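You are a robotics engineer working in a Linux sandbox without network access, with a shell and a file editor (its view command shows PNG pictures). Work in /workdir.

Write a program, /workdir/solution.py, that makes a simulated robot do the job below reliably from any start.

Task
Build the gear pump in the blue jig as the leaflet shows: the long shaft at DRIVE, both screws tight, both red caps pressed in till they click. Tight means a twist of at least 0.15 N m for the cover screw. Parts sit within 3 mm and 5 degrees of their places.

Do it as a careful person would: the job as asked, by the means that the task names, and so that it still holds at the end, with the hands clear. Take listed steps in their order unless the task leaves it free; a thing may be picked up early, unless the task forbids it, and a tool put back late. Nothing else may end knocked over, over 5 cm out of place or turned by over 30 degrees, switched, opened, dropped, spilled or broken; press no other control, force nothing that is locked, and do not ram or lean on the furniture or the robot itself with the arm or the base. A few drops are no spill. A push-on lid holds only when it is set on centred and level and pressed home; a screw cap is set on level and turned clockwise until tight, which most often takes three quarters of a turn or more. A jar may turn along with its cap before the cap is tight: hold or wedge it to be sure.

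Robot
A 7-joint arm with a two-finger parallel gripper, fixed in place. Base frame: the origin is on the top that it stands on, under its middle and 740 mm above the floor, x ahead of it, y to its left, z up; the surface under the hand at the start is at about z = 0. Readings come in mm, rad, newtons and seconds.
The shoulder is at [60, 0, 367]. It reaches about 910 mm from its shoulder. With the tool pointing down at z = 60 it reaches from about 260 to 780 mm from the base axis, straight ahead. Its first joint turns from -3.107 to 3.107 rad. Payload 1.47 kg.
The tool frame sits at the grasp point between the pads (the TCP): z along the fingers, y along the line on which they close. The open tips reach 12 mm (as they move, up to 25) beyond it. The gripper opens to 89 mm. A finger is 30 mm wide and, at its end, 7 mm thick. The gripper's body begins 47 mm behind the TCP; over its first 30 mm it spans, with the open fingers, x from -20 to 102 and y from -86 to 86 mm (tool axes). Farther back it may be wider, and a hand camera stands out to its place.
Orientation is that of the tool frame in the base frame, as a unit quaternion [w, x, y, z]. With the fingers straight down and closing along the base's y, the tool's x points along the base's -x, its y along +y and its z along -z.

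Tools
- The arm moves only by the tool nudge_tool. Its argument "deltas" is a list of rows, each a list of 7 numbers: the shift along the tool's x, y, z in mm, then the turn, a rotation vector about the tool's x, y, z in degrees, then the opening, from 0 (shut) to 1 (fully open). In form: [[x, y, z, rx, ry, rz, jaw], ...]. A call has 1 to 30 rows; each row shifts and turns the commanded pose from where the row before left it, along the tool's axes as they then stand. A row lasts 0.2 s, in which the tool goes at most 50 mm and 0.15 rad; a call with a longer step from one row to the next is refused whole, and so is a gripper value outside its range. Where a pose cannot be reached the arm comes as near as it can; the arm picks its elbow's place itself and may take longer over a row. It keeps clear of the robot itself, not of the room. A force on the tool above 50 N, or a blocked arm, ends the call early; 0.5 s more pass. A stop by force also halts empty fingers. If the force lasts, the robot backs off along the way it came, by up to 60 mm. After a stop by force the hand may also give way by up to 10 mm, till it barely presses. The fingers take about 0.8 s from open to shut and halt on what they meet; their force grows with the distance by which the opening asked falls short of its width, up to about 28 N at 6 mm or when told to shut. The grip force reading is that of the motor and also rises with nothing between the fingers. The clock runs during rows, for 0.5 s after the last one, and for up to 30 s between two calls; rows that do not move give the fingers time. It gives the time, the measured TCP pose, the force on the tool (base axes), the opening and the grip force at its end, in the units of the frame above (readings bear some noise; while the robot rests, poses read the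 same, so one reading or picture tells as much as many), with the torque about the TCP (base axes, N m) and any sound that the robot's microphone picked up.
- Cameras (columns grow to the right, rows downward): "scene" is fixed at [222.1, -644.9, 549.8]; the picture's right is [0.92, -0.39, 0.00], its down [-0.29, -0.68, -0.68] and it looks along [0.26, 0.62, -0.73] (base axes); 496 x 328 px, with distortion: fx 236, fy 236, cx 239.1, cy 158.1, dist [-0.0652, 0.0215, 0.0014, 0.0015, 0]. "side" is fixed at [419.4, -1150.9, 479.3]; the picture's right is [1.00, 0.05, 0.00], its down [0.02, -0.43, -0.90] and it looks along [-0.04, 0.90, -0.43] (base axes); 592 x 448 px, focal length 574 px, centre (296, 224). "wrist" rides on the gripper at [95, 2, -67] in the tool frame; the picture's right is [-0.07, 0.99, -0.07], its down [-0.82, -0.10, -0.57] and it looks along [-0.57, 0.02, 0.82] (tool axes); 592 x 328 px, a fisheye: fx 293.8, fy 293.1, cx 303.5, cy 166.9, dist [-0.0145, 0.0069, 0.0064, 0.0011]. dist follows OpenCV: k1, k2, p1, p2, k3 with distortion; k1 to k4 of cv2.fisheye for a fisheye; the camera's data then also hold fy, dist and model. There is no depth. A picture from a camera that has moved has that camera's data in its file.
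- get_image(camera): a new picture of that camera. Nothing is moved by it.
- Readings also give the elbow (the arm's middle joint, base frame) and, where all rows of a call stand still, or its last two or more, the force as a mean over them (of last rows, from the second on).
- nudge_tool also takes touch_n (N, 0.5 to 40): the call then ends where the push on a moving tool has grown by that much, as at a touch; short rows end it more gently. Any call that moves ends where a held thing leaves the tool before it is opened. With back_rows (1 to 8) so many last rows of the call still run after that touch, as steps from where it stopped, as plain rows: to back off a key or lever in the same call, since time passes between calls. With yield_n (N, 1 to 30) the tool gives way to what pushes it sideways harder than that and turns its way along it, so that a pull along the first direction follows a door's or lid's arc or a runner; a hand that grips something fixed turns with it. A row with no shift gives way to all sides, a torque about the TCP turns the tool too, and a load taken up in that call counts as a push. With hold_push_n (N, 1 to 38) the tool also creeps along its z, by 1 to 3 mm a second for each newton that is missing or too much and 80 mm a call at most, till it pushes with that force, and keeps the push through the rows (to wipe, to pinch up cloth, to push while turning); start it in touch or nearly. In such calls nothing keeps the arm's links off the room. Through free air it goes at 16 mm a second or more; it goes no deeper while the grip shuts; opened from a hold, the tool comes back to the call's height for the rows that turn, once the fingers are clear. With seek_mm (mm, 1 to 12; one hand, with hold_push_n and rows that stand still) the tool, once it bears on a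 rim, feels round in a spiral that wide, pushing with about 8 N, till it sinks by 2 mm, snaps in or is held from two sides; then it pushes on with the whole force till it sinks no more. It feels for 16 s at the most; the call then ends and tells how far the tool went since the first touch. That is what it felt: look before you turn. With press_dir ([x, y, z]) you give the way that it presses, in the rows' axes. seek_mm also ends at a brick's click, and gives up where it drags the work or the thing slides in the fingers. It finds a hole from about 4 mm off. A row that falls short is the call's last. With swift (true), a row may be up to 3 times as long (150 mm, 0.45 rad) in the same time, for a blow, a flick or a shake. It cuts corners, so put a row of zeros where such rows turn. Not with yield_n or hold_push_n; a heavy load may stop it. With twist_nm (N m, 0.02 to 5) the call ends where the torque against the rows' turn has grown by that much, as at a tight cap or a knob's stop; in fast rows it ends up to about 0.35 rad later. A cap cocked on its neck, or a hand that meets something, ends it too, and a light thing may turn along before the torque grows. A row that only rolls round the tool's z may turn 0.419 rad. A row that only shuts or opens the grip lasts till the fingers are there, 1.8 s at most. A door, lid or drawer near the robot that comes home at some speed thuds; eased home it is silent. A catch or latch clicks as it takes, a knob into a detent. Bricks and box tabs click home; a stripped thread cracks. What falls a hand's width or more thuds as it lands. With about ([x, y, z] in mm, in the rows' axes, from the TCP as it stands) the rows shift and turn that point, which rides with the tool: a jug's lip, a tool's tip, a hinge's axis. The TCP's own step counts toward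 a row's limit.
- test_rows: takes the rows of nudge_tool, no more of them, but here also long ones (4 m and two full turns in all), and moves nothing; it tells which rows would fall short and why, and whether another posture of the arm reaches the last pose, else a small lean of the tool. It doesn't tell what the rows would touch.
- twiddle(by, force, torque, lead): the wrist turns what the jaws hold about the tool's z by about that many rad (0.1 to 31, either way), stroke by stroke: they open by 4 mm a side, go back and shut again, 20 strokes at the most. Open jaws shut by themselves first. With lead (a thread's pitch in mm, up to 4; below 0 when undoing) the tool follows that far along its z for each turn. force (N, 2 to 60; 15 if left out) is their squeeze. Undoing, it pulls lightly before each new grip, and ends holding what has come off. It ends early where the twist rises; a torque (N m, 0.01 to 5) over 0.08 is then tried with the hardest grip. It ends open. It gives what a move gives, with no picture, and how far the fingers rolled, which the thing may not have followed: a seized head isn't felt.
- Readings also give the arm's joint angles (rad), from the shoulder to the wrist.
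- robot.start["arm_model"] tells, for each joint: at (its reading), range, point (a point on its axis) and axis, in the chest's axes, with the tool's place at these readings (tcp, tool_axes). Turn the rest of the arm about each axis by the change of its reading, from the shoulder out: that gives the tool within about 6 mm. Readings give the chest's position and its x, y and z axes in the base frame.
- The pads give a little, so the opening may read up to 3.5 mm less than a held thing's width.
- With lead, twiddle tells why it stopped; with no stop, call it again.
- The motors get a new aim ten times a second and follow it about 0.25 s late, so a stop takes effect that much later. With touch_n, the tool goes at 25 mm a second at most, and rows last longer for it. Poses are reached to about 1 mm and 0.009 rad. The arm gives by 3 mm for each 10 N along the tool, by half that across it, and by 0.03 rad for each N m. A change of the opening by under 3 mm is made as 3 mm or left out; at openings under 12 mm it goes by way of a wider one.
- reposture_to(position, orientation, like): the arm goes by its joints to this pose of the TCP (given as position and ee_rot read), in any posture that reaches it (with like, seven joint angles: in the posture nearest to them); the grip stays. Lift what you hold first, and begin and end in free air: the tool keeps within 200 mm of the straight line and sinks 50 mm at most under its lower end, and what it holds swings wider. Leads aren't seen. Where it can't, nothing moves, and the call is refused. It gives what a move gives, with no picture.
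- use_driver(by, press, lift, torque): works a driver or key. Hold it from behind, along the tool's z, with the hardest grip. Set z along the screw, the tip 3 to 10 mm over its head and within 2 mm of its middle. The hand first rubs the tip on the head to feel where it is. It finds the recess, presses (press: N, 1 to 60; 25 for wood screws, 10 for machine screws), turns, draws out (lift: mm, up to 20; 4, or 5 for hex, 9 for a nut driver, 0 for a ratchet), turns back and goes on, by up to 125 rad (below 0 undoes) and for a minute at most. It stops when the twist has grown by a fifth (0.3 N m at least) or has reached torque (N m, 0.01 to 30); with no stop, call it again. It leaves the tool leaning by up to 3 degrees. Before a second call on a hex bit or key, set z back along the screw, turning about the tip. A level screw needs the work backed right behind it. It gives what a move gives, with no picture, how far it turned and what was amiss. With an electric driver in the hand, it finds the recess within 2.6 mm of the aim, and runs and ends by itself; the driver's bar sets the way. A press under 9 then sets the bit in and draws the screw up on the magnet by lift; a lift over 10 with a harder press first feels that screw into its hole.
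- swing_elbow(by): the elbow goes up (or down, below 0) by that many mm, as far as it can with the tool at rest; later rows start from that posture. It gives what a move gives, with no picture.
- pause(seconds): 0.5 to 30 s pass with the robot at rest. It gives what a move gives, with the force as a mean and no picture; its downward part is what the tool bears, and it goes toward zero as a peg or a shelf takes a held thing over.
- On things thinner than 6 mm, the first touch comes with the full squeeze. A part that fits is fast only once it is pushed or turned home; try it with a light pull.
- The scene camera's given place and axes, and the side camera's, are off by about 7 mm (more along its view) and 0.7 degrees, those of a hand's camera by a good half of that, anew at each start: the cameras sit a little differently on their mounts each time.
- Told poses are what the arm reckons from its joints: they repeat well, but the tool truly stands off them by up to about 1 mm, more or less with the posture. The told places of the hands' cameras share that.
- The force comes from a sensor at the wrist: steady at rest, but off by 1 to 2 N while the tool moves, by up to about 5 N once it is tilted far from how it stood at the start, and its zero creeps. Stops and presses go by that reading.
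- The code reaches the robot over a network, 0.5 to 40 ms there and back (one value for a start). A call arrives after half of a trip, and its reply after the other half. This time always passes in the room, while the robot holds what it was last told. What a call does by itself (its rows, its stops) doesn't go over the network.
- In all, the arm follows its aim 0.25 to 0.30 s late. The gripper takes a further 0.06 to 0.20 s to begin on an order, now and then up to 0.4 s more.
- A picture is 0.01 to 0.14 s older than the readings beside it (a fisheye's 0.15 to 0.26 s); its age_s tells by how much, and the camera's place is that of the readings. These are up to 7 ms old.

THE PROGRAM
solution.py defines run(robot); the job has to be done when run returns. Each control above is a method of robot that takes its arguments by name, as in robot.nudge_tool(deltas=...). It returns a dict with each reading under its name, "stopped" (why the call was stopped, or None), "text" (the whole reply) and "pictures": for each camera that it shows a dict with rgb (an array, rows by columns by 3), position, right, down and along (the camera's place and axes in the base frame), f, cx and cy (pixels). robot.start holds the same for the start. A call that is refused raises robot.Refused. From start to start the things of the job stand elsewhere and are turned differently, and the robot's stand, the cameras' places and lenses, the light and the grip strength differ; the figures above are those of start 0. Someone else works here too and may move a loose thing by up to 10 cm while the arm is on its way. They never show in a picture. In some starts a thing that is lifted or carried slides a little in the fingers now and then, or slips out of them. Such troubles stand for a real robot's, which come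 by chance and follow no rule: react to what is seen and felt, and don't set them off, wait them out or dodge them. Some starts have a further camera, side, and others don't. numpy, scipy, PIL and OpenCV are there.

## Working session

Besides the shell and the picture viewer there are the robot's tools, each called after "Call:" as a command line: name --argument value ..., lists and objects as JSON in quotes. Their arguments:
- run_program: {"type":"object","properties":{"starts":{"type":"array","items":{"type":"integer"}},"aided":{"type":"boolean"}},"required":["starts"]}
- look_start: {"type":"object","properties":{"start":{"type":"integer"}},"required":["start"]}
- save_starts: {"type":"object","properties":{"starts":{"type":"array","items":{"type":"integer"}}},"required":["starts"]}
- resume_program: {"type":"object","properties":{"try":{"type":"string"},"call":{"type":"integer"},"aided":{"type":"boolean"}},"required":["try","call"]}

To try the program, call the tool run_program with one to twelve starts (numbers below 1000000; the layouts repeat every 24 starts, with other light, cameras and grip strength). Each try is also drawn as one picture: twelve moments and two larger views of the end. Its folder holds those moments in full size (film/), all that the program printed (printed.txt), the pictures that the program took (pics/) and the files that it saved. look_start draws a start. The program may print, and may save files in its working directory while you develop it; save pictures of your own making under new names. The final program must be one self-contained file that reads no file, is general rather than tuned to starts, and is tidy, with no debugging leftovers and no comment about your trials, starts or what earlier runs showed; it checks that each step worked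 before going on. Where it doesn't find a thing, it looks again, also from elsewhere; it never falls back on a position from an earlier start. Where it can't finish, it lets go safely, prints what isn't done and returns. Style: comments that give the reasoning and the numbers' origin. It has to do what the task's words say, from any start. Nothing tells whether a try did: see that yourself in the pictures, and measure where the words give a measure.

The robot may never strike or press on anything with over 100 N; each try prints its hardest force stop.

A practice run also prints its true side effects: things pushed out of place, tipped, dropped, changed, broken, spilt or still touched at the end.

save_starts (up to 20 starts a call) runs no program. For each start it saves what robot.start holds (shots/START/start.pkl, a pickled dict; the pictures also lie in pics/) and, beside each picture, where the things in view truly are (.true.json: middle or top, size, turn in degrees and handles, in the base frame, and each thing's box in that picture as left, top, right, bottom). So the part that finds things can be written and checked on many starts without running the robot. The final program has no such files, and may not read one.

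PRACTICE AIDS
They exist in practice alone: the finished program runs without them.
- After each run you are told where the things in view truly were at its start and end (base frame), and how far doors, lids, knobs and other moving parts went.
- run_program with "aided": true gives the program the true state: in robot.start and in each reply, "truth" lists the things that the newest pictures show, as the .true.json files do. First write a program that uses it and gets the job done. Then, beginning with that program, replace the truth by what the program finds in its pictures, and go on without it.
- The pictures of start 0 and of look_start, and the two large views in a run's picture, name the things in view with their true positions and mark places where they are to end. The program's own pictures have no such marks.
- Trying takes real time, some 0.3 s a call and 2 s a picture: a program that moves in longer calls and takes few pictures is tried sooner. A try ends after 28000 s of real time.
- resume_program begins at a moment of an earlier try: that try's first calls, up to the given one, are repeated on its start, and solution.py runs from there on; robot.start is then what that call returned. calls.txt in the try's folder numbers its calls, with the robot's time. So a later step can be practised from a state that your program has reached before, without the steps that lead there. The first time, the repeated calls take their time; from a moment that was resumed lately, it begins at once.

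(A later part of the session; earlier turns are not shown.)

```bash
cd /workdir && cat src/03_robot.py
```

```text
# ---------------------------------------------------------------------------------------------
# The robot's shape and the room around it
# ---------------------------------------------------------------------------------------------

def tip_reach(opening):
    """How far the fingertips stand beyond the TCP: they swing on 55 mm links, from 12 to 25 mm."""
    return np.sqrt(55 ** 2 - (np.asarray(opening) / 2 - 9.5) ** 2) - 30


def both_sides(*blocks):
    points = np.vstack(blocks)
    return np.vstack([points, points * [1, -1, 1]])


def finger_points(opening):
    """The fingers in the tool frame: 30 wide, 7 thick at the end and 13 from 14 mm up."""
    inner, tip = opening / 2, tip_reach(opening)
    return both_sides(block((-15, 15), (inner, inner + 7), (tip - 7, tip), 4),
                      block((-15, 15), (inner, inner + 13), (tip - 35, tip - 14), 7))


# Gripper body, connector box, camera with its bracket, and wrist, as measured in side pictures.
HAND_BODY = np.vstack([block((-27, 27), (-50, 50), (-47, -75), 14),
                       block((-37, 37), (-52, 52), (-90, -150), 18),
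                       block((-55, -30), (-20, 20), (-85, -125), 13),
                       block((75, 110), (-18, 18), (-62, -105), 12),
                       block((40, 70), (-10, 10), (-95, -135), 15)]
                      + [circle(0, 0, z, 47, 14) for z in range(-165, -290, -20)])
WRIST_LENGTH = 247      # from the TCP back to the level of the sixth joint (arm_model)
WRIST_REACH = 712       # that point's reach from the shoulder, less 10 mm to keep the elbow bent


def body_points(opening):
    inner, tip = opening / 2, tip_reach(opening)
    return np.vstack([HAND_BODY,
                      both_sides(block((-18, 18), (inner + 2, inner + 18), (tip - 52, tip - 38), 12),
                                 block((-15, 15), (inner + 18, inner + 44), (-65, tip - 58), 14))])


class Chain:
    """Kinematics of the arm, from robot.start["arm_model"]. Works on stacks of postures."""

    def __init__(self, start, tool):
        model = start["arm_model"]
        chest = rigid(start["chest position"], np.array(start["chest axes"]).T)
        self.rest = np.array(model["at"])
        self.low, self.high = np.array(model["range"]).T
        self.points = place(chest, model["point"])
        self.axes = unit(np.array(model["axis"]) @ chest[:3, :3].T)
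        self.skews = [np.cross(np.eye(3), axis) for axis in self.axes]
        self.tool = tool
        self.shoulder = self.points[0]

    def forward(self, postures):
        """The tool's pose, and a point and the axis of each joint."""
        angles = np.atleast_2d(postures) - self.rest
        pose = np.tile(np.eye(4), (len(angles), 1, 1))
        points, axes = [], []
        for angle, centre, axis, skew in zip(angles.T, self.points, self.axes, self.skews):
            points.append(point(pose, *centre))
            axes.append(pose[:, :3, :3] @ axis)
            step = np.tile(np.eye(4), (len(angles), 1, 1))
            angle = angle[:, None, None]
            step[:, :3, :3] += np.sin(angle) * skew + (1 - np.cos(angle)) * (skew @ skew)
            step[:, :3, 3] = centre - step[:, :3, :3] @ centre
            pose = pose @ step
        return pose @ self.tool, np.stack(points, 1), np.stack(axes, 1)

    def follow(self, goals, postures, rounds=25):
        """Damped least squares from the given postures. Also tells which ones got there."""
        postures = np.array(np.atleast_2d(postures), float)
        scale = 300     # mm that count as much as one rad
        for left in range(rounds, 0, -1):
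            pose, points, axes = self.forward(postures)
            turn = goals[..., :3, :3] @ np.swapaxes(pose[:, :3, :3], 1, 2)
            error = np.c_[(goals[..., :3, 3] - pose[:, :3, 3]) / scale,
                          Rotation.from_matrix(turn).as_rotvec()][..., None]
            columns = np.concatenate([np.cross(axes, pose[:, None, :3, 3] - points) / scale, axes], 2)
            jacobian = np.swapaxes(columns, 1, 2)
            # The spare joint keeps the elbow up; the last rounds only close the error.
            drift = np.zeros(postures.shape + (1,))
            drift[:, 2, 0] = -0.3 * postures[:, 2] * (left > 10)
            gain = columns @ inverse(jacobian @ columns + 1e-3 * np.eye(6))
            step = (gain @ (error - jacobian @ drift) + drift)[..., 0]
            step *= np.minimum(1, 0.4 / (np.abs(step).max(1, keepdims=True) + 1e-9))
            postures = np.clip(postures + step, self.low + 0.08, self.high - 0.08)
        return postures, np.linalg.norm(error[..., 0], axis=1) * scale < 1

    def solve(self, goal):
        """Postures that reach the goal, the plainest first."""
        base = np.radians(bearing(point(goal, z=-WRIST_LENGTH) - self.shoulder))
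        seeds = [[base, 0.3, 0, 1.8, forearm, 1.2, roll] for forearm in (-1, 0, 1) for roll in (-2, 0, 2)]
        postures, there = self.follow(goal, seeds, 40)
        postures = postures[there & (np.abs(postures[:, 2]) < 0.6)]
        return postures[np.argsort(np.abs(postures[:, [2, 4, 6]]) @ [1, 0.3, 0.1])]

    def forearm_points(self, postures):
        """The underside of the wrist and the forearm, a tube of 58 mm radius."""
        joints = self.forward(postures)[1]
        share = np.linspace(0, 1, 7)[:, None]
        centres = np.concatenate([joints[:, 5:6] + share * (joints[:, 3:4] - joints[:, 5:6]),
                                  (joints[:, 5:6] + joints[:, 6:7]) / 2], 1)
        bowl = np.vstack([circle(0, 0, -10, 57, 8), circle(0, 0, -45, 37, 8), [[0, 0, -58]]])
        return (centres[:, :, None] + bowl).reshape(len(joints), -1, 3)


class HeightMap:
    """Everything on the bench stands on it, so one height for each square millimetre will do.

    An obstacle is a set of points: their hull in plan, as high as the highest of them. A pose that
    clears the map can also be reached and left straight from above.
    """
    CORNER = np.array([-500, -1100])
    SIZE = (2200, 1700)

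    def __init__(self, table, obstacles):
        self.table = table
        self.obstacles = sorted(obstacles, key=lambda points: points[:, 2].max())
        self.layers = {}

    def layer(self, margin):
        """The map with every obstacle grown sideways by the margin."""
        if margin not in self.layers:
            heights = np.full(self.SIZE, self.table, np.float32)
            rim = circle(0, 0, 0, max(margin - 0.5, 0), 12)[:, :2]      # drawing adds half a cell
            for points in self.obstacles:
                grown = (points[:, None, :2] + rim - self.CORNER).reshape(-1, 2)
                hull = cv2.convexHull(np.round(grown * 16).astype(np.int32))
                cv2.fillConvexPoly(heights, hull, float(points[:, 2].max()), shift=4)
            self.layers[margin] = heights
        return self.layers[margin]

    def above(self, points, margin):
        cells = np.round(points[..., :2] - self.CORNER).astype(np.int32)
        rows, columns = cells[..., 1].clip(0, self.SIZE[0] - 1), cells[..., 0].clip(0, self.SIZE[1] - 1)
        return points[..., 2] - self.layer(margin)[rows, columns]

    def headroom(self, points, margin):
        return self.above(points, margin).min(-1)

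    def hides(self, points, eye):
        """Which points cannot be seen from the eye."""
        rays = points[..., None, :] + np.arange(3, 130, 4)[:, None] * unit(eye - points)[..., None, :]
        return self.headroom(rays, 0) < 0


# The robot's own stand, the post on it and the arm's foot, as measured in the fixed cameras.
STAND = [rectangle(-140, 140, -135, 220, 105), circle(-105, 175, 900, 50), circle(60, 0, 420, 70)]


# ---------------------------------------------------------------------------------------------
# Moving the arm
# ---------------------------------------------------------------------------------------------

class Arm:
    """The robot's controls, in terms of poses."""
    MARGIN = 12         # kept all round on the way from place to place

    def __init__(self, robot):
        self.robot = robot
        self.sounds = ""
        self.take(robot.start)
        self.chain = Chain(robot.start, self.pose)
        self.opening = self.width       # the opening last asked for
        self.load = np.zeros((0, 3))    # points of the held part, in the tool frame

    def take(self, reply):
        w, x, y, z = reply["ee_rot"]
        self.pose = rigid(reply["position"], Rotation.from_quat([x, y, z, w]).as_matrix())
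        self.posture = np.array(reply["joint angles"])
        self.force = np.array(reply["contact_force"])
        self.torque = np.array(reply["wrist_torque"])
        self.width = reply["width"]
        self.stopped = reply.get("stopped") or ""
        self.sounds += " ".join(line for line in reply.get("text", "").splitlines() if line.startswith("heard"))

    @property
    def height(self):
        return self.pose[2, 3]

    @property
    def tip_height(self):
        return point(self.pose, z=tip_reach(self.width))[2]

    def row(self, motion=(0, 0, 0, 0, 0, 0), opening=None):
        opening = self.opening if opening is None else opening
        jaw = min(1.0, (opening + 0.5) / 89.3) if opening > 0 else 0.0   # from the width readings
        return [float(value) for value in motion] + [float(jaw)]

    def run(self, rows, **options):
        """Runs the rows, 30 to a call. Returns why they were stopped, or ""."""
        for first in range(0, len(rows), 30):
            self.take(self.robot.nudge_tool(deltas=rows[first:first + 30], **options))
            self.check_load()
            if self.stopped:
                break
        return self.stopped

    def check_load(self):
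        if len(self.load) and ("left the tool" in self.stopped or self.width < 3):
            self.load = self.load[:0]
            raise Setback("the part slipped out of the fingers")

    def line(self, start, goal, step):
        """Rows for a straight move; 8 degrees a row is just under the 0.15 rad allowed."""
        motion = untwist(inverse(start) @ goal)
        count = int(max(1, np.ceil(np.linalg.norm(motion[:3]) / step), np.ceil(np.linalg.norm(motion[3:]) / 8)))
        poses = [twist(motion * k / count) for k in range(count + 1)]
        return [self.row(untwist(inverse(a) @ b)) for a, b in zip(poses, poses[1:])]

    def move(self, *goals, step=40, **options):
        """Straight lines through the goals. A still row at each lets the lagging arm catch up."""
        rows = []
        for start, goal in zip((self.pose,) + goals, goals):
            rows += self.line(start, goal, step) + [self.row()]
        return self.run(rows, **options)

    def settle(self, goal):
        """Takes out what a move fell short by. Steps under 0.4 mm are lost in the joints."""
        for _ in range(2):
            error = untwist(inverse(self.pose) @ goal)
            if np.linalg.norm(point(goal)[:2] - point(self.pose)[:2]) > 0.4 or np.abs(error[3:]).max() > 0.5:
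                self.move(goal)

    def feel(self, goal, step=2.5, force=3):
        """Creeps toward the goal and tells whether something was touched on the way.

        3 N is above the 1 to 2 N by which the reading is off in motion.
        """
        return bool(self.move(goal, step=step, touch_n=force))

    def give(self, force):
        """How the tool shifts and turns (base axes) under a force.

        The stated 3 mm for 10 N along the tool and half that across, plus the joints' own give;
        their stiffness (N m per rad) is fitted to pose readings under load.
        """
        pose, points, axes = (values[0] for values in self.chain.forward(self.posture))
        levers = np.cross(axes, point(pose) - points)
        angles = levers @ force / 1000 / [1700, 1450, 700, 580, 1300, 1900, 800]
        along = self.pose[:3, 2]
        return np.array([angles @ levers + 0.15 * (force + along * (along @ force)), np.degrees(angles @ axes)])

    def press(self, force, floor, until=lambda: False):
        """Pushes straight down, harder step by step, till the tool is at the floor or sinks no more.

        Left to itself the arm would give sideways and cock the part, so that is made up for.
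        Returns the tool's lowest height.
        """
        start, sunk = self.pose, 1
        for _ in range(16):
            if self.height < floor or until() or (self.force[2] > force - 2.5 and sunk < 0.3):
                break
            drift = [(point(start) - point(self.pose)) * [1, 1, 0], untwist(start @ inverse(self.pose))[3:]]
            before = self.height
            self.ease(0.7 * np.array(drift) - self.give([0, 0, min(self.force[2] + 8, force)] - self.force))
            sunk = before - self.height
            if self.stopped:
                break
        lowest = self.height
        if self.force[2] > 5:
            self.ease(self.give(self.force))
        return lowest

    def ease(self, motion):
        half = self.row((motion @ self.pose[:3, :3]).ravel() / 2)
        self.run([half, half, self.row()])

    def jaws(self, opening):
        self.opening = opening
        if opening > 0:
            self.load = self.load[:0]
        self.run([self.row()])

    def headroom(self, room, poses, opening):
        """The least height of the hand and its load over what lies within the margin."""
        points = np.vstack([finger_points(opening), body_points(opening), self.load])
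        return room.headroom(place(poses, points), self.MARGIN)

    def within_reach(self, poses):
        return np.linalg.norm(point(poses, z=-WRIST_LENGTH) - self.chain.shoulder, axis=-1) < WRIST_REACH

    def posture_for(self, room, goal, lift=0):
        """A posture that reaches the goal clear of the room and can rise from there, or None."""
        if not self.within_reach(goal):
            return None
        for posture in self.chain.solve(goal)[:3]:
            if room.headroom(self.chain.forearm_points(posture), 0)[0] > 5:
                if not lift or self.chain.follow(raised(goal, lift), posture, 12)[1][0]:
                    return posture
        return None

    def route(self, room, goal, posture, opening):
        """The lowest way that clears the room: straight up, across by the joints, straight down."""
        ends = np.stack([self.pose, goal])
        lowest = ends[:, 2, 3] + np.maximum(0, self.MARGIN - self.headroom(room, ends, opening))
        for level in np.arange(lowest.min(), 480, 15):
            tops = raised(ends, np.maximum(lowest, level) - ends[:, 2, 3])
            (first, last), there = self.chain.follow(tops, [self.posture, posture], 12)
            postures = first + np.linspace(0, 1, 41)[:, None] * (last - first)
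            path = self.chain.forward(postures)[0]
            if (there[1] and self.headroom(room, path, opening).min() > self.MARGIN - 2
                    and room.headroom(self.chain.forearm_points(postures), 0).min() > 5):
                return tops, last, path
        raise NoWay("no clear way was found for the arm")

    def travel(self, room, goal, opening=None):
        """Goes to the goal from above; on the way the jaws take the opening, if one is given."""
        posture = self.posture_for(room, goal)
        if posture is None:
            raise NoWay("the arm cannot reach the pose")
        (top, over), last, path = self.route(room, goal, posture, max(self.width, opening or 0))
        rise = [top] if top[2, 3] > self.height + 1 else []
        if np.abs(last - self.posture).max() < 0.6:
            # Over so short a way the straight line is as good as the joints' own.
            if rise:
                self.move(top)
            self.opening = self.opening if opening is None else opening
            self.move(over, goal)
        else:
            if rise:
                self.move(top)
            x, y, z, w = Rotation.from_matrix(over[:3, :3]).as_quat().tolist()
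            try:
                self.take(self.robot.reposture_to(position=point(over).tolist(),
                                                  orientation=[w, x, y, z], like=last.tolist()))
                self.check_load()
            except self.robot.Refused:
                stations = [self.pose, *path[4:-1:4], over]
                self.run([row for a, b in zip(stations, stations[1:]) for row in self.line(a, b, 45)])
            if not self.stopped:
                self.opening = self.opening if opening is None else opening
                self.move(goal)
        if np.abs(untwist(inverse(self.pose) @ goal)).max() > 4:
            raise Setback(f"the arm did not get to its pose ({self.stopped})")
```

```bash
cd /workdir && cat src/08_grips.py
```

```text
# ---------------------------------------------------------------------------------------------
# Choosing grips
# ---------------------------------------------------------------------------------------------
# A grip is the tool's pose in the part's frame. Costs are rough marks for risk; only their order
# matters.

LEANS = (-86, 29)       # beyond these the wrist or the camera comes down onto the bench
RELEASE = 7             # the jaws let go by opening this much wider than the part

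Hold = namedtuple("Hold", "width grips costs fit_to_insert")
Goals = namedtuple("Goals", "poses costs short is_seat")    # short: how far above a pose it may be let go
Move = namedtuple("Move", "pose grip width opening goal short is_seat")


def lean_of(pose):
    return np.degrees(np.arctan2(-pose[..., 2, 0], -pose[..., 2, 2]))


def on_pad(grips, width, points, rim=-1.0):
    """Which points of the part lie within the fingers' outline, grown by the rim. Pads are inset by 1 mm."""
    local = place(inverse(grips), points)
    depth = tip_reach(width) - local[..., 2]
    return (np.abs(local[..., 0]) < 15 + min(rim, 2.5 * rim)) & (depth > -rim) & (depth < 35)


def slab_holds(kind):
    """Across the width, with the fingers' lowest corner at a height above the underside."""
    along, lean, height = combinations((0, 8, -8, 15, -15, 22, -22, 29, -29), range(-42, 29, 7), (1.5, 4, 8, 12))
    grips = (shift(along, 0, height + 15 * np.abs(np.sin(np.radians(lean)))) @ facing(0, lean)
             @ shift(0, 0, -tip_reach(54)))
    flank = block((-36, 36), (0, 0), (1, kind.length - 1), 2)
    touched = on_pad(grips, 54, flank)
    count = touched.sum(1) + 1e-9
    costs = 80 / count + np.abs(touched @ flank[:, 0] / count) / 6 + (height < 2)
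    return [Hold(54, grips[count > 20], costs[count > 20], True)]


def turned_holds(kind, tilt):
    """Across each section at any angle to the axis and, for a part that lies flat, by its two ends."""
    holds = []
    for low, high, radius in kind.sections if tilt > 20 else kind.sections[-1:]:
        anchors = np.arange(high - 7, low + 5, -12) if high - low > 20 else [(low + high) / 2]
        anchor, lean, aside, depth = combinations(anchors, range(-112, 113, 7), range(-10, 11, 2), range(-3, 12))
        width = 2 * radius
        grips = shift(0, 0, anchor) @ facing(0, lean) @ shift(-aside, 0, depth - tip_reach(width))
        # The pads must reach past the widest line: by 1.5 mm, or on a gear to the next teeth.
        strip = 5 if radius > 12 else 1.5
        line = block((0, 0), (0, 0), (low + 0.7, high - 0.7), 0.5)
        touched = on_pad(grips, width, line + [strip, 0, 0]) & on_pad(grips, width, line - [strip, 0, 0])
        contact = touched.mean(1) * (high - low - 1.4) + 1e-9
        good = contact > 4.4
        for start, end, wider in kind.sections[kind.sections[:, 2] > radius]:
            out = np.sqrt(wider ** 2 - radius ** 2)
            good &= ~on_pad(grips, width, block((-out, out), (0, 0), (start, end), 3), 1 + wider / 6).any(1)
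        off_centre = np.abs((place(inverse(grips), line)[..., 0] * touched).sum(1)) / (touched.sum(1) + 1e-9)
        holds.append(Hold(width, grips[good], (14 / contact + off_centre / 10)[good], high == kind.length))
    if abs(tilt - 90) < 8:
        lean, aside, depth = combinations(range(-42, 29, 7), range(-10, 11, 2), range(1, 10))
        grips = (shift(0, 0, kind.length / 2) @ spin("y", -tilt) @ facing([[90], [-90]], lean)
                 @ shift(-aside, 0, depth - tip_reach(kind.length)))
        good = on_pad(grips, kind.length, [[0, 0, 0], [0, 0, kind.length]], -1.2).all(-1)
        holds.append(Hold(kind.length, grips[good], np.tile(2 + 3 / depth + np.abs(aside) / 10, (2, 1))[good], False))
    return holds


class Planner:
    """Finds poses for the hand that clear the room and that the arm can take."""
    PLAYS = {5: 0, 3.5: 0.5, 2.5: 1.5, 1.6: 3.5}    # room on either side of a finger, and its cost

    def __init__(self, arm, room):
        self.arm, self.room = arm, room
        # Fingers keep 1.5 mm over things, but only 0.7 over the bench top, which they can feel for.
        self.low = HeightMap(room.table - 0.8, room.obstacles)
        self.reached = {}

    def awkwardness(self, tools):
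        turn = wrap(heading_of(tools) - bearing(self.arm.chain.shoulder - point(tools)))
        lean = lean_of(tools)
        allowed = (lean > LEANS[0]) & (lean < LEANS[1]) & self.arm.within_reach(tools)
        return np.where(allowed, np.abs(turn) / 150 + np.abs(lean) / 30, np.inf)

    def reaches(self, tool):
        key = tuple(np.round(np.r_[point(tool) / 40, tool[:3, :3].ravel() * 20]))
        if key not in self.reached:
            self.reached[key] = self.arm.posture_for(self.room, tool, 70) is not None
        return self.reached[key]

    def finger_room(self, tools, opening, play):
        return self.low.headroom(place(tools, finger_points(opening)), play) - 1.5

    def body_room(self, tools, opening):
        return self.room.headroom(place(tools, body_points(opening)), 8) - 8

    def picks(self, seen, goals):
        """Ways to take the part that clear the room, the best first: (number, pose, grip, width, opening)."""
        kind, tilt = seen.kind, tilt_of(seen.pose)
        holds = slab_holds(kind) if isinstance(kind, Slab) else turned_holds(kind, tilt)
        poses = [seen.pose]
        if kind.reversible and tilt > 20:
            poses.append(seen.pose @ shift(0, 0, kind.length) @ spin("x", 180))
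        families, rows = [], []
        for pose, (number, hold) in itertools.product(poses, enumerate(holds)):
            if 20 < tilt < 160:
                rolls = bearing(-pose[2, :3]) + np.array([0, 180])
            else:
                rolls = range(0, 360, 180 if isinstance(kind, Slab) else 10)
            for roll in rolls if hold.fit_to_insert or not goals.is_seat else []:
                tools = pose @ spin("z", roll) @ hold.grips
                costs = hold.costs + 1.2 * self.awkwardness(tools) + np.abs(lean_of(goals.poses[0] @ hold.grips)) / 60
                usable = np.flatnonzero(np.isfinite(costs) & (np.abs(tools[:, 2, 1]) < 0.02))
                for play, extra in self.PLAYS.items():
                    rows.append(np.c_[costs[usable] + extra, np.full(len(usable), len(families)), usable])
                    families.append((pose, roll, number, play))
        rows = np.vstack(rows)
        rows = rows[np.argsort(rows[:, 0]), 1:].astype(int)
        for first in range(0, min(len(rows), 150000), 3000):
            chunk = rows[first:first + 3000]
            found = {}
            for family in np.unique(chunk[:, 0]):
                pose, roll, number, play = families[family]
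                width = holds[number].width
                opening = max(width + 2 * play, 12.5)       # narrower openings go by way of wider ones
                ranks = np.flatnonzero(chunk[:, 0] == family)
                grips = spin("z", roll) @ holds[number].grips[chunk[ranks, 1]]
                for room in (lambda tools: self.finger_room(tools, opening, play),
                             lambda tools: self.finger_room(tools, width, play),
                             lambda tools: self.body_room(tools, opening)):
                    clear = room(pose @ grips) >= 0
                    ranks, grips = ranks[clear], grips[clear]
                found.update({rank: ((number, chunk[rank, 1]), pose, grip, width, opening) for rank, grip in zip(ranks, grips)})
            yield from (found[rank] for rank in sorted(found))

    def placing(self, grip, width, goals):
        """The best of the goals for this grip and how far above it the fingers must stop, or None."""
        tools = goals.poses @ grip
        costs = goals.costs + self.awkwardness(tools)
        usable = np.flatnonzero(np.isfinite(costs))
        usable = usable[self.finger_room(tools[usable], width, 1.6) >= -goals.short]
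        options = []
        for play, extra in self.PLAYS.items() if len(usable) else []:
            short = -np.min([self.finger_room(tools[usable], width, play), self.body_room(tools[usable], width + RELEASE),
                             self.finger_room(tools[usable], width + RELEASE, play), np.zeros(len(usable))], 0)
            options += [(costs[k] + extra + gap / 4, k, gap) for k, gap in zip(usable, short) if gap <= goals.short]
        return next(((goals.poses[k], gap) for _, k, gap in sorted(options) if self.reaches(raised(tools[k], gap))), None)

    def move(self, seen, goals):
        """The best way to take the part and bring it to one of the goals, or None."""
        hopeless = set()
        for number, pose, grip, width, opening in self.picks(seen, goals):
            if number not in hopeless and self.reaches(pose @ grip):
                placing = self.placing(grip, width, goals)
                if placing:
                    return Move(pose, grip, width, opening, *placing, goals.is_seat)
                hopeless.add(number)
        return None

    def touch(self, target):
        """A pose in which the shut fingertips rest on the target point."""
        heading, aside = combinations(range(0, 360, 10), (0, 4, -4, 8, -8))
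        tools = shift(*target) @ facing(heading) @ shift(aside, 0, -tip_reach(0))
        options = [(self.awkwardness(tools[k]) + abs(aside[k]) / 4 + extra, k) for play, extra in self.PLAYS.items()
                   for k in np.flatnonzero((self.finger_room(tools, 0, play) > -2) & (self.body_room(tools, 0) > 0))]
        for _, k in sorted(options):
            if self.reaches(tools[k]):
                return tools[k]
        raise NoWay("the fingers cannot get at the part")

    def strokes(self, target, opening):
        """The widest clockwise stroke of the fingers round a screw: its first pose, and its angle."""
        tools = shift(*target) @ facing(np.arange(0, -360, -5)) @ shift(0, 0, -tip_reach(opening))
        free = (self.finger_room(tools, opening, 1.6) > -1) & (self.body_room(tools, opening) > 0)
        for count in range(24, 5, -1):
            arcs = (np.arange(len(tools))[:, None] + np.arange(count + 1)) % len(tools)
            for arc in sorted(arcs[free[arcs].all(1)], key=lambda arc: self.awkwardness(tools[arc]).max()):
                if self.awkwardness(tools[arc]).max() < 1 and self.reaches(tools[arc[0]]):
                    return tools[arc[0]], 5 * count
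        raise NoWay("there is no room to turn the screw")


def free_spots(room, frame, shoulder, count=3):
    """Places on the bench with much room round them, at a handy distance from the shoulder."""
    spots = place(frame, block((-260, 420), (-170, 170), (0, 0), 10))
    free = (room.layer(0) <= room.table + 1).astype(np.uint8)
    space = View.sample(cv2.distanceTransform(free, cv2.DIST_L2, 5), spots[:, :2] - HeightMap.CORNER)
    merit = np.minimum(space, 75) - np.maximum(0, np.abs(np.linalg.norm((spots - shoulder)[:, :2], axis=1) - 430) - 70) / 4
    merit -= np.linalg.norm(spots - point(frame), axis=1) / 30
    for _ in range(count):
        best = spots[merit.argmax()]
        merit[np.linalg.norm(spots - best, axis=1) < 70] = -np.inf
        yield best
```

```bash
cd /workdir && cat src/09_job.py
```

```text
# ---------------------------------------------------------------------------------------------
# Handling one part
# ---------------------------------------------------------------------------------------------

class InHand:
    """A part between the pads. Values: its slide along the tool's x, y and z, its swing about the
    line on which the jaws close, and its turn about its own axis."""

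    def __init__(self, kind, tool, grip, width):
        self.kind = kind
        self.pivot = tool @ shift(0, 0, tip_reach(width) - 7)
        self.part = inverse(self.pivot) @ tool @ inverse(grip)

    def poses(self, values, view):
        return self.pivot @ shift(*values[:3]) @ spin("y", values[3]) @ self.part @ spin("z", values[4]), view.pose

    def edges(self, pose, view):
        return self.kind.edges(point(inverse(pose), *view.eye))


def pecks(kind):
    """Where else to try when a part does not go in, as (x, y, turn). Chamfers take up about 1 mm."""
    near = [(x, y, 0) for x, y, _ in circle(0, 0, 0, 1.2, 6)[[0, 3, 1, 4, 2, 5]]]
    far = [(x, y, 0) for x, y, _ in circle(0, 0, 0, 2.4, 10)]
    if kind is IDLER_GEAR:
        return [(0, 0, 5), (0, 0, -5)] + near + [(0, 0, turn) for turn in (10, 15, -10, -15)] + far
    return near + [(0, 0, 1.8), (0, 0, -1.8)] * isinstance(kind, Slab) + far


class Hand:
    """Takes a part, and puts it into a hole or down again."""

    def __init__(self, arm, eye):
        self.arm, self.eye = arm, eye
        self.part, self.move = None, None

    def hover(self, room, tool, opening, least):
        """The tool's pose lifted to where nothing is near, but at least by so much."""
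        return raised(tool, max(least, Arm.MARGIN - self.arm.headroom(room, tool, opening)))

    def take(self, part, move):
        arm, bench = self.arm, self.eye.bench
        tool = move.pose @ move.grip
        above = self.hover(bench.room(), tool, move.opening, 25)
        arm.travel(bench.room(), above, move.opening)
        arm.settle(above)
        self.check_still_there(part)
        # Where the tips must all but touch the bench top, they feel for it first.
        gap = place(tool, finger_points(move.opening))[:, 2].min() - bench.top[2, 3]
        if gap < 2.5:
            touched = arm.feel(raised(tool, -gap - 2.5), step=4)
            blocked = arm.height > tool[2, 3] - gap + 2
            if not blocked:
                arm.move(raised(arm.pose, gap if touched else gap + 1))
        else:
            blocked = arm.feel(tool, step=5) and arm.height > tool[2, 3] + 1.5
            tool = raised(tool, arm.height - tool[2, 3])
        if blocked:
            raise Setback("the fingers met something on their way down")
        grip = inverse(raised(move.pose, arm.height - tool[2, 3])) @ arm.pose
        arm.jaws(0)
        # The pads give by up to 3.5 mm.
        if not move.width - 3.5 < arm.width < move.width + 1.5:
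            width = arm.width
            arm.jaws(move.opening)
            raise Setback(f"the jaws shut to {width:.1f} mm instead of {move.width:.1f}")
        self.part, part.seen = part, None
        self.hold(move._replace(grip=grip))
        # Straight up and gently, since it may stand 18 mm deep in a rack.
        arm.move(raised(arm.pose, 26), step=7)

    def hold(self, move):
        self.move = move
        self.arm.load = place(inverse(move.grip), self.part.kind.skin)

    def check_still_there(self, part):
        """A last look from just above the grip. It is a poor angle, so it is not heeded twice in a row."""
        view, seen = self.eye.picture(), part.seen
        hidden = self.eye.bench.room(part).hides(seen.middle + circle(0, 0, 0, 4, 6), view.eye).any()
        again = Sighting([view.tinted(part.kind.material)], part.kind, seen.spot, seen.tilt, seen.floor)
        gone = again.quality < 0.25 or np.linalg.norm(again.middle - seen.middle) > 3
        part.doubted = gone and not part.doubted and not (hidden and seen.floor == -np.inf)
        if part.doubted:
            raise Setback("it does not seem to be where it was")

    def check_grip(self, view):
        """Follows the part if it has slid in the fingers."""
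        kind, move = self.part.kind, self.move
        views = [view.tinted(kind.material)]
        model = InHand(kind, self.arm.pose, move.grip, move.width)
        spread = [0.4, 0.1, 0.4, 1, 3 if isinstance(kind, Gear) else 0.05]
        values, _ = fit_edges(views, model, np.zeros(5), spread, (6, 3, 2))
        pose = model.poses(values, view)[0]
        if rate(views, model, pose)[0] > 0.35:
            self.hold(move._replace(grip=inverse(pose) @ self.arm.pose))

    def insert(self, step):
        """Brings the part over its seat, lowers it in by touch and lets go."""
        arm, bench = self.arm, self.eye.bench
        seat = inverse(bench.pump) @ self.move.goal
        depth = step.mouth - seat[2, 3]
        arm.travel(bench.room(), self.hover(bench.room(), self.move.goal @ self.move.grip, self.move.width, depth + 10))
        view = self.eye.picture()
        self.check_grip(view)
        if isinstance(step.kind, Turned):
            for points in step.kind.obstacles(arm.pose @ inverse(self.move.grip)):
                view.cover(points, 3)
            bench.find_pump([view])
        goal = raised(bench.pump @ seat, self.move.short)
        self.lower(goal, depth - self.move.short, step)
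        self.part.seat = shift(0, 0, step.seat[2] - seat[2, 3]) @ seat
        self.let_go()

    def lower(self, goal, depth, step):
        """Lowers the part by that depth to the goal. Wherever it hangs, it is tried a little to the side."""
        arm, grip = self.arm, self.move.grip
        aim, left, least, tries = goal, depth + 1, depth + 3, iter(())
        while True:
            above = raised(aim @ grip, left + 2)
            arm.move(above, step=15)
            arm.settle(above)
            arm.feel(raised(aim @ grip, -1.0 if self.move.short == 0 else 0), step=3, force=min(step.push, 4))
            floor = (goal @ grip)[2, 3]
            left = arm.press(step.push, floor + 0.5) - floor
            if left < step.slack:
                return
            if left < least - 3 or least > depth + 2:
                goal, least, tries = aim, min(left, depth), iter(pecks(step.kind))
            x, y, turn = next(tries, (None,) * 3)
            arm.move(raised(arm.pose, 2.5))
            if x is None:
                raise Setback(f"it hangs {left:.1f} mm above its seat")
            aim, left = shift(x, y, 0) @ goal @ spin("z", turn), left + 0.5

    def lay_down(self):
        """Sets the part on the bench by touch and lets go."""
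        arm, bench, move = self.arm, self.eye.bench, self.move
        arm.travel(bench.room(), self.hover(bench.room(), move.goal @ move.grip, move.width, 15))
        self.check_grip(self.eye.picture())
        tool = move.goal @ self.move.grip
        arm.move(raised(tool, 8), step=15)
        if not arm.feel(raised(tool, -8), step=2, force=2.5):
            raise Setback("the bench top was not felt under the part")
        part = self.part
        self.let_go()
        part.last_place = point(move.goal, z=part.kind.length / 2)

    def let_go(self):
        self.arm.jaws(self.move.width + RELEASE)
        self.part = None
        self.arm.move(raised(self.arm.pose, 45), step=12)


# ---------------------------------------------------------------------------------------------
# The job
# ---------------------------------------------------------------------------------------------
# In the pump's frame, which is the end plate's:
#   seat    where the part's frame ends up      mouth   the height at which its underside can first catch
#   proud   how far above the seat it stands when it has merely dropped in
#   push    the most force while it is held     slack   how far short of its depth it may be let go
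#   spot    where the fingertips press it home  tamp    and with what force
Step = namedtuple("Step", "kind seat mouth proud push slack spot tamp")

STEPS = (
    [Step(END_PLATE, (0, 0, 0), 10, 0, 8, 3, (0, 0, 18), 8)]
    + [Step(BUSH, (x, 0, 4), 18, 0, 14, 2.5, (x, 0, 18), 42) for x in (DRIVE_X, -DRIVE_X)]
    + [Step(DOWEL, (x, y, 4), 18, 0, 20, 9, (x, y, 46), 44) for x, y in Slab.DOWEL_HOLES]
    + [Step(HOUSING, (0, 0, 18), 46, 0, 12, 3, (0, 19, 36), 12),
       Step(DRIVE_GEAR, (DRIVE_X, 0, 6), 36, 0, 8, 3, (DRIVE_X, 0, 73.6), 10),
       Step(IDLER_GEAR, (-DRIVE_X, 0, 6), 36, 0, 6, 3, (-DRIVE_X, 0, 47.6), 10),
       Step(COVER, (0, 0, 36), 73.6, 0, 14, 3, (-DRIVE_X, 0, 36 + BOSS_TOP), 15)]
    + [Step(SCREW, (x, y, 12), 52, 5, 3, 8, (x, y, 60), 0) for x, y in Slab.SCREW_HOLES]
    # The port on the leaflet's side comes first: the hand has to reach it across the other one.
    + [Step(CAP, (x, y, 44), 52, 1.3, 4, 1.5, (x, y, 64), 42) for x, y in PORTS[::-1]])


def persist(action, what, attempts=3):
    for _ in range(attempts):
        try:
            return action()
        except Setback as trouble:
            print(f"{what}: {trouble}")
    raise CannotFinish(f"{what}: no success in {attempts} attempts")


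class Job:
    TIGHT = 0.22        # N m; the task asks for 0.15

    def __init__(self, robot):
        self.arm = Arm(robot)
        self.eye = Eye(self.arm)
        self.hand = Hand(self.arm, self.eye)
        self.placed = {}        # the part that has been put in for a step
        self.done = []

    @property
    def bench(self):
        return self.eye.bench

    def build(self):
        persist(self.eye.set_up, "finding the jig")
        persist(self.eye.survey, "finding the parts")
        for step in STEPS:
            persist(lambda: self.do(step), step.kind.name, 8)
            self.done.append(step)

    def do(self, step):
        self.clear_hand()
        for _ in range(4):
            if step in self.placed:
                return self.secure(step)
            part = self.eye.find(step.kind)
            self.hand.take(part, self.choose_move(part, step))
            if self.hand.move.is_seat:
                self.hand.insert(step)
                self.placed[step] = part
            else:
                self.hand.lay_down()
        raise Setback("it was laid down again and again without coming to lie well")

    def clear_hand(self):
        """After a setback: puts down what is still held, or notes where it was lost."""
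        part, move = self.hand.part, self.hand.move
        if part and len(self.arm.load):
            placing = Planner(self.arm, self.bench.room()).placing(move.grip, move.width, self.resting_goals(part.kind, move.pose))
            if not placing:
                raise Setback("there is nowhere to put the part down")
            self.hand.move = move._replace(goal=placing[0])
            self.hand.lay_down()
        elif part:
            part.last_place, self.hand.part = point(self.arm.pose), None

    def choose_move(self, part, step):
        """Straight into the pump if any grip allows it; else stood up, or laid where there is more room."""
        kind, pose = part.kind, part.seen.pose
        choices = [self.seat_goals(step)]
        if tilt_of(pose) > 20 and (kind is BUSH or isinstance(kind, Gear)):
            # The squat bush settles onto its end from up to 52 degrees.
            choices += [self.resting_goals(kind, spin("y", tilt)) for tilt in ((15, -15, 32, -32) if kind is BUSH else (0,))]
        if tilt_of(pose) > 160:
            choices += [self.resting_goals(kind, spin("y", tilt)) for tilt in (120, -120)]
        planner = Planner(self.arm, self.bench.room(part))
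        for goals in choices + [self.resting_goals(kind, pose)]:
            move = planner.move(part.seen, goals)
            if move:
                return move
        raise Setback("no grip was found that clears what stands near")

    def seat_goals(self, step):
        yaws = np.arange(0, 360, step.kind.period if isinstance(step.kind, Slab) or step.kind is IDLER_GEAR else 10.0)
        if step.kind is IDLER_GEAR:
            # A tooth of one gear faces a gap of the other, and they turn opposite ways.
            drive = next(part for part in self.bench.parts if part.kind is DRIVE_GEAR)
            yaws = yaws + Gear.period / 2 - heading_of(drive.seat)
        poses = self.bench.pump @ raised(shift(*step.seat), step.proud) @ spin("z", yaws)
        # It has to be in far enough to stand by itself.
        short = {BUSH: 8.6, DOWEL: 4, IDLER_GEAR: 3, SCREW: 20, CAP: 2.5}.get(step.kind, 0)
        return Goals(poses, np.zeros(len(poses)), short, True)

    def resting_goals(self, kind, pose):
        """Poses at free places on the bench, tilted like this one."""
        room, shoulder = self.bench.room(), self.arm.chain.shoulder
        rest = rigid((0, 0, 0), pose[:3, :3]) @ shift(0, 0, -kind.length / 2)
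        rest = raised(rest, -place(rest, kind.skin)[:, 2].min())
        spots = list(free_spots(room, self.bench.top, shoulder))
        poses = np.concatenate([shift(*spot) @ spin("z", np.arange(0, 360, 15)) @ rest for spot in spots])
        # A lying part is handiest with its top pointing away from the shoulder.
        inward = (poses[:, :2, 2] * unit((shoulder - point(poses))[:, :2])).sum(1)
        costs = np.repeat(np.arange(len(spots)), 24) / 2 + 2 * inward
        clear = room.headroom(place(poses, kind.skin), 12) > -1
        return Goals(poses[clear], costs[clear], 0.5, False)

    def secure(self, step):
        """Presses or screws the part home, and makes sure that it is there."""
        part = self.placed[step]
        self.arm.sounds = ""
        proud = self.tamp(part, step)
        there = -2.5 < proud < step.mouth - step.seat[2] - 1
        if step.kind is SCREW and -2.5 < proud < 9:
            self.tighten(part, step)
            proud = self.tamp(part, step)
        if not self.eye.inspect(part) or not there:
            part.seat, part.last_place = None, point(self.bench.pump, *step.spot)
            del self.placed[step]
            raise Setback(f"it is not in its seat (felt {proud:+.1f} mm off its height)")
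        if proud > 1.8:
            raise Setback(f"it stands {proud:.1f} mm proud")
        if step.kind is CAP and not self.clicked() and proud > 0.5:
            raise Setback("it has not clicked")

    def clicked(self):
        return "snap" in self.arm.sounds or "click" in self.arm.sounds

    def tamp(self, part, step):
        """Presses on the part with the shut fingertips. Returns how far it then stands above its seat."""
        arm, bench = self.arm, self.bench
        tool = Planner(arm, bench.room(part)).touch(point(bench.pump, *step.spot))
        above = self.hand.hover(bench.room(), tool, 0, 30 if step.kind is SCREW else 20)
        arm.travel(bench.room(), above, 0)
        if not arm.feel(raised(tool, -4), step=3):
            return -4
        lowest = arm.height
        if step.kind is CAP:
            lowest = arm.press(step.tamp, tool[2, 3] - 2, self.clicked)
        elif step.tamp:
            lowest = arm.press(step.tamp, tool[2, 3] + 0.2)
        arm.move(above)
        return lowest - tool[2, 3]

    def tighten(self, part, step):
        """Turns the screw clockwise with the fingers, stroke by stroke, till the wrist feels it tight."""
        arm, opening = self.arm, 20
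        head = point(self.bench.pump, *step.seat[:2], step.mouth + 1.6)
        first, angle = Planner(arm, self.bench.room(part)).strokes(head, opening)
        middle = first @ spin("z", angle / 2)
        above = self.hand.hover(self.bench.room(), middle, opening, 20)
        arm.travel(self.bench.room(), above, opening)
        arm.settle(above)
        if arm.feel(middle, step=4):
            if arm.height > middle[2, 3] + 1:
                raise Setback("the fingers did not get down round its head")
            first = raised(first, 1)
        turned = 0
        while turned < 7 * 360:     # it takes about four turns
            if arm.move(first):
                raise Setback(f"the hand was stopped beside it ({arm.stopped})")
            arm.jaws(0)
            if not 10 < arm.width < 15:
                arm.jaws(opening)
                raise Setback("its head is not between the fingers")
            count = int(np.ceil(angle / 10))
            stopped = arm.run([arm.row((0, 0, 0, 0, 0, angle / count))] * count, twist_nm=self.TIGHT)
            turned += untwist(inverse(first) @ arm.pose)[5]
            arm.jaws(opening)
            if stopped:
                arm.move(middle, above)
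                return
        raise Setback("it does not come tight")

    def retire(self):
        """Leaves the hand empty, open and well above the bench."""
        try:
            persist(self.clear_hand, "putting the part down", 2)
        except CannotFinish:
            self.arm.feel(raised(self.arm.pose, -self.arm.height), step=5)
            self.hand.let_go()
        self.arm.move(raised(self.arm.pose, max(10, 200 - self.arm.height)))
        self.arm.jaws(60)


def run(robot):
    job = Job(robot)
    try:
        job.build()
        print("The pump is built.")
    except CannotFinish as trouble:
        left = [step.kind.name for step in STEPS if step not in job.done]
        print(f"Stopped: {trouble}. Not done: {', '.join(left)}.")
    job.retire()
```

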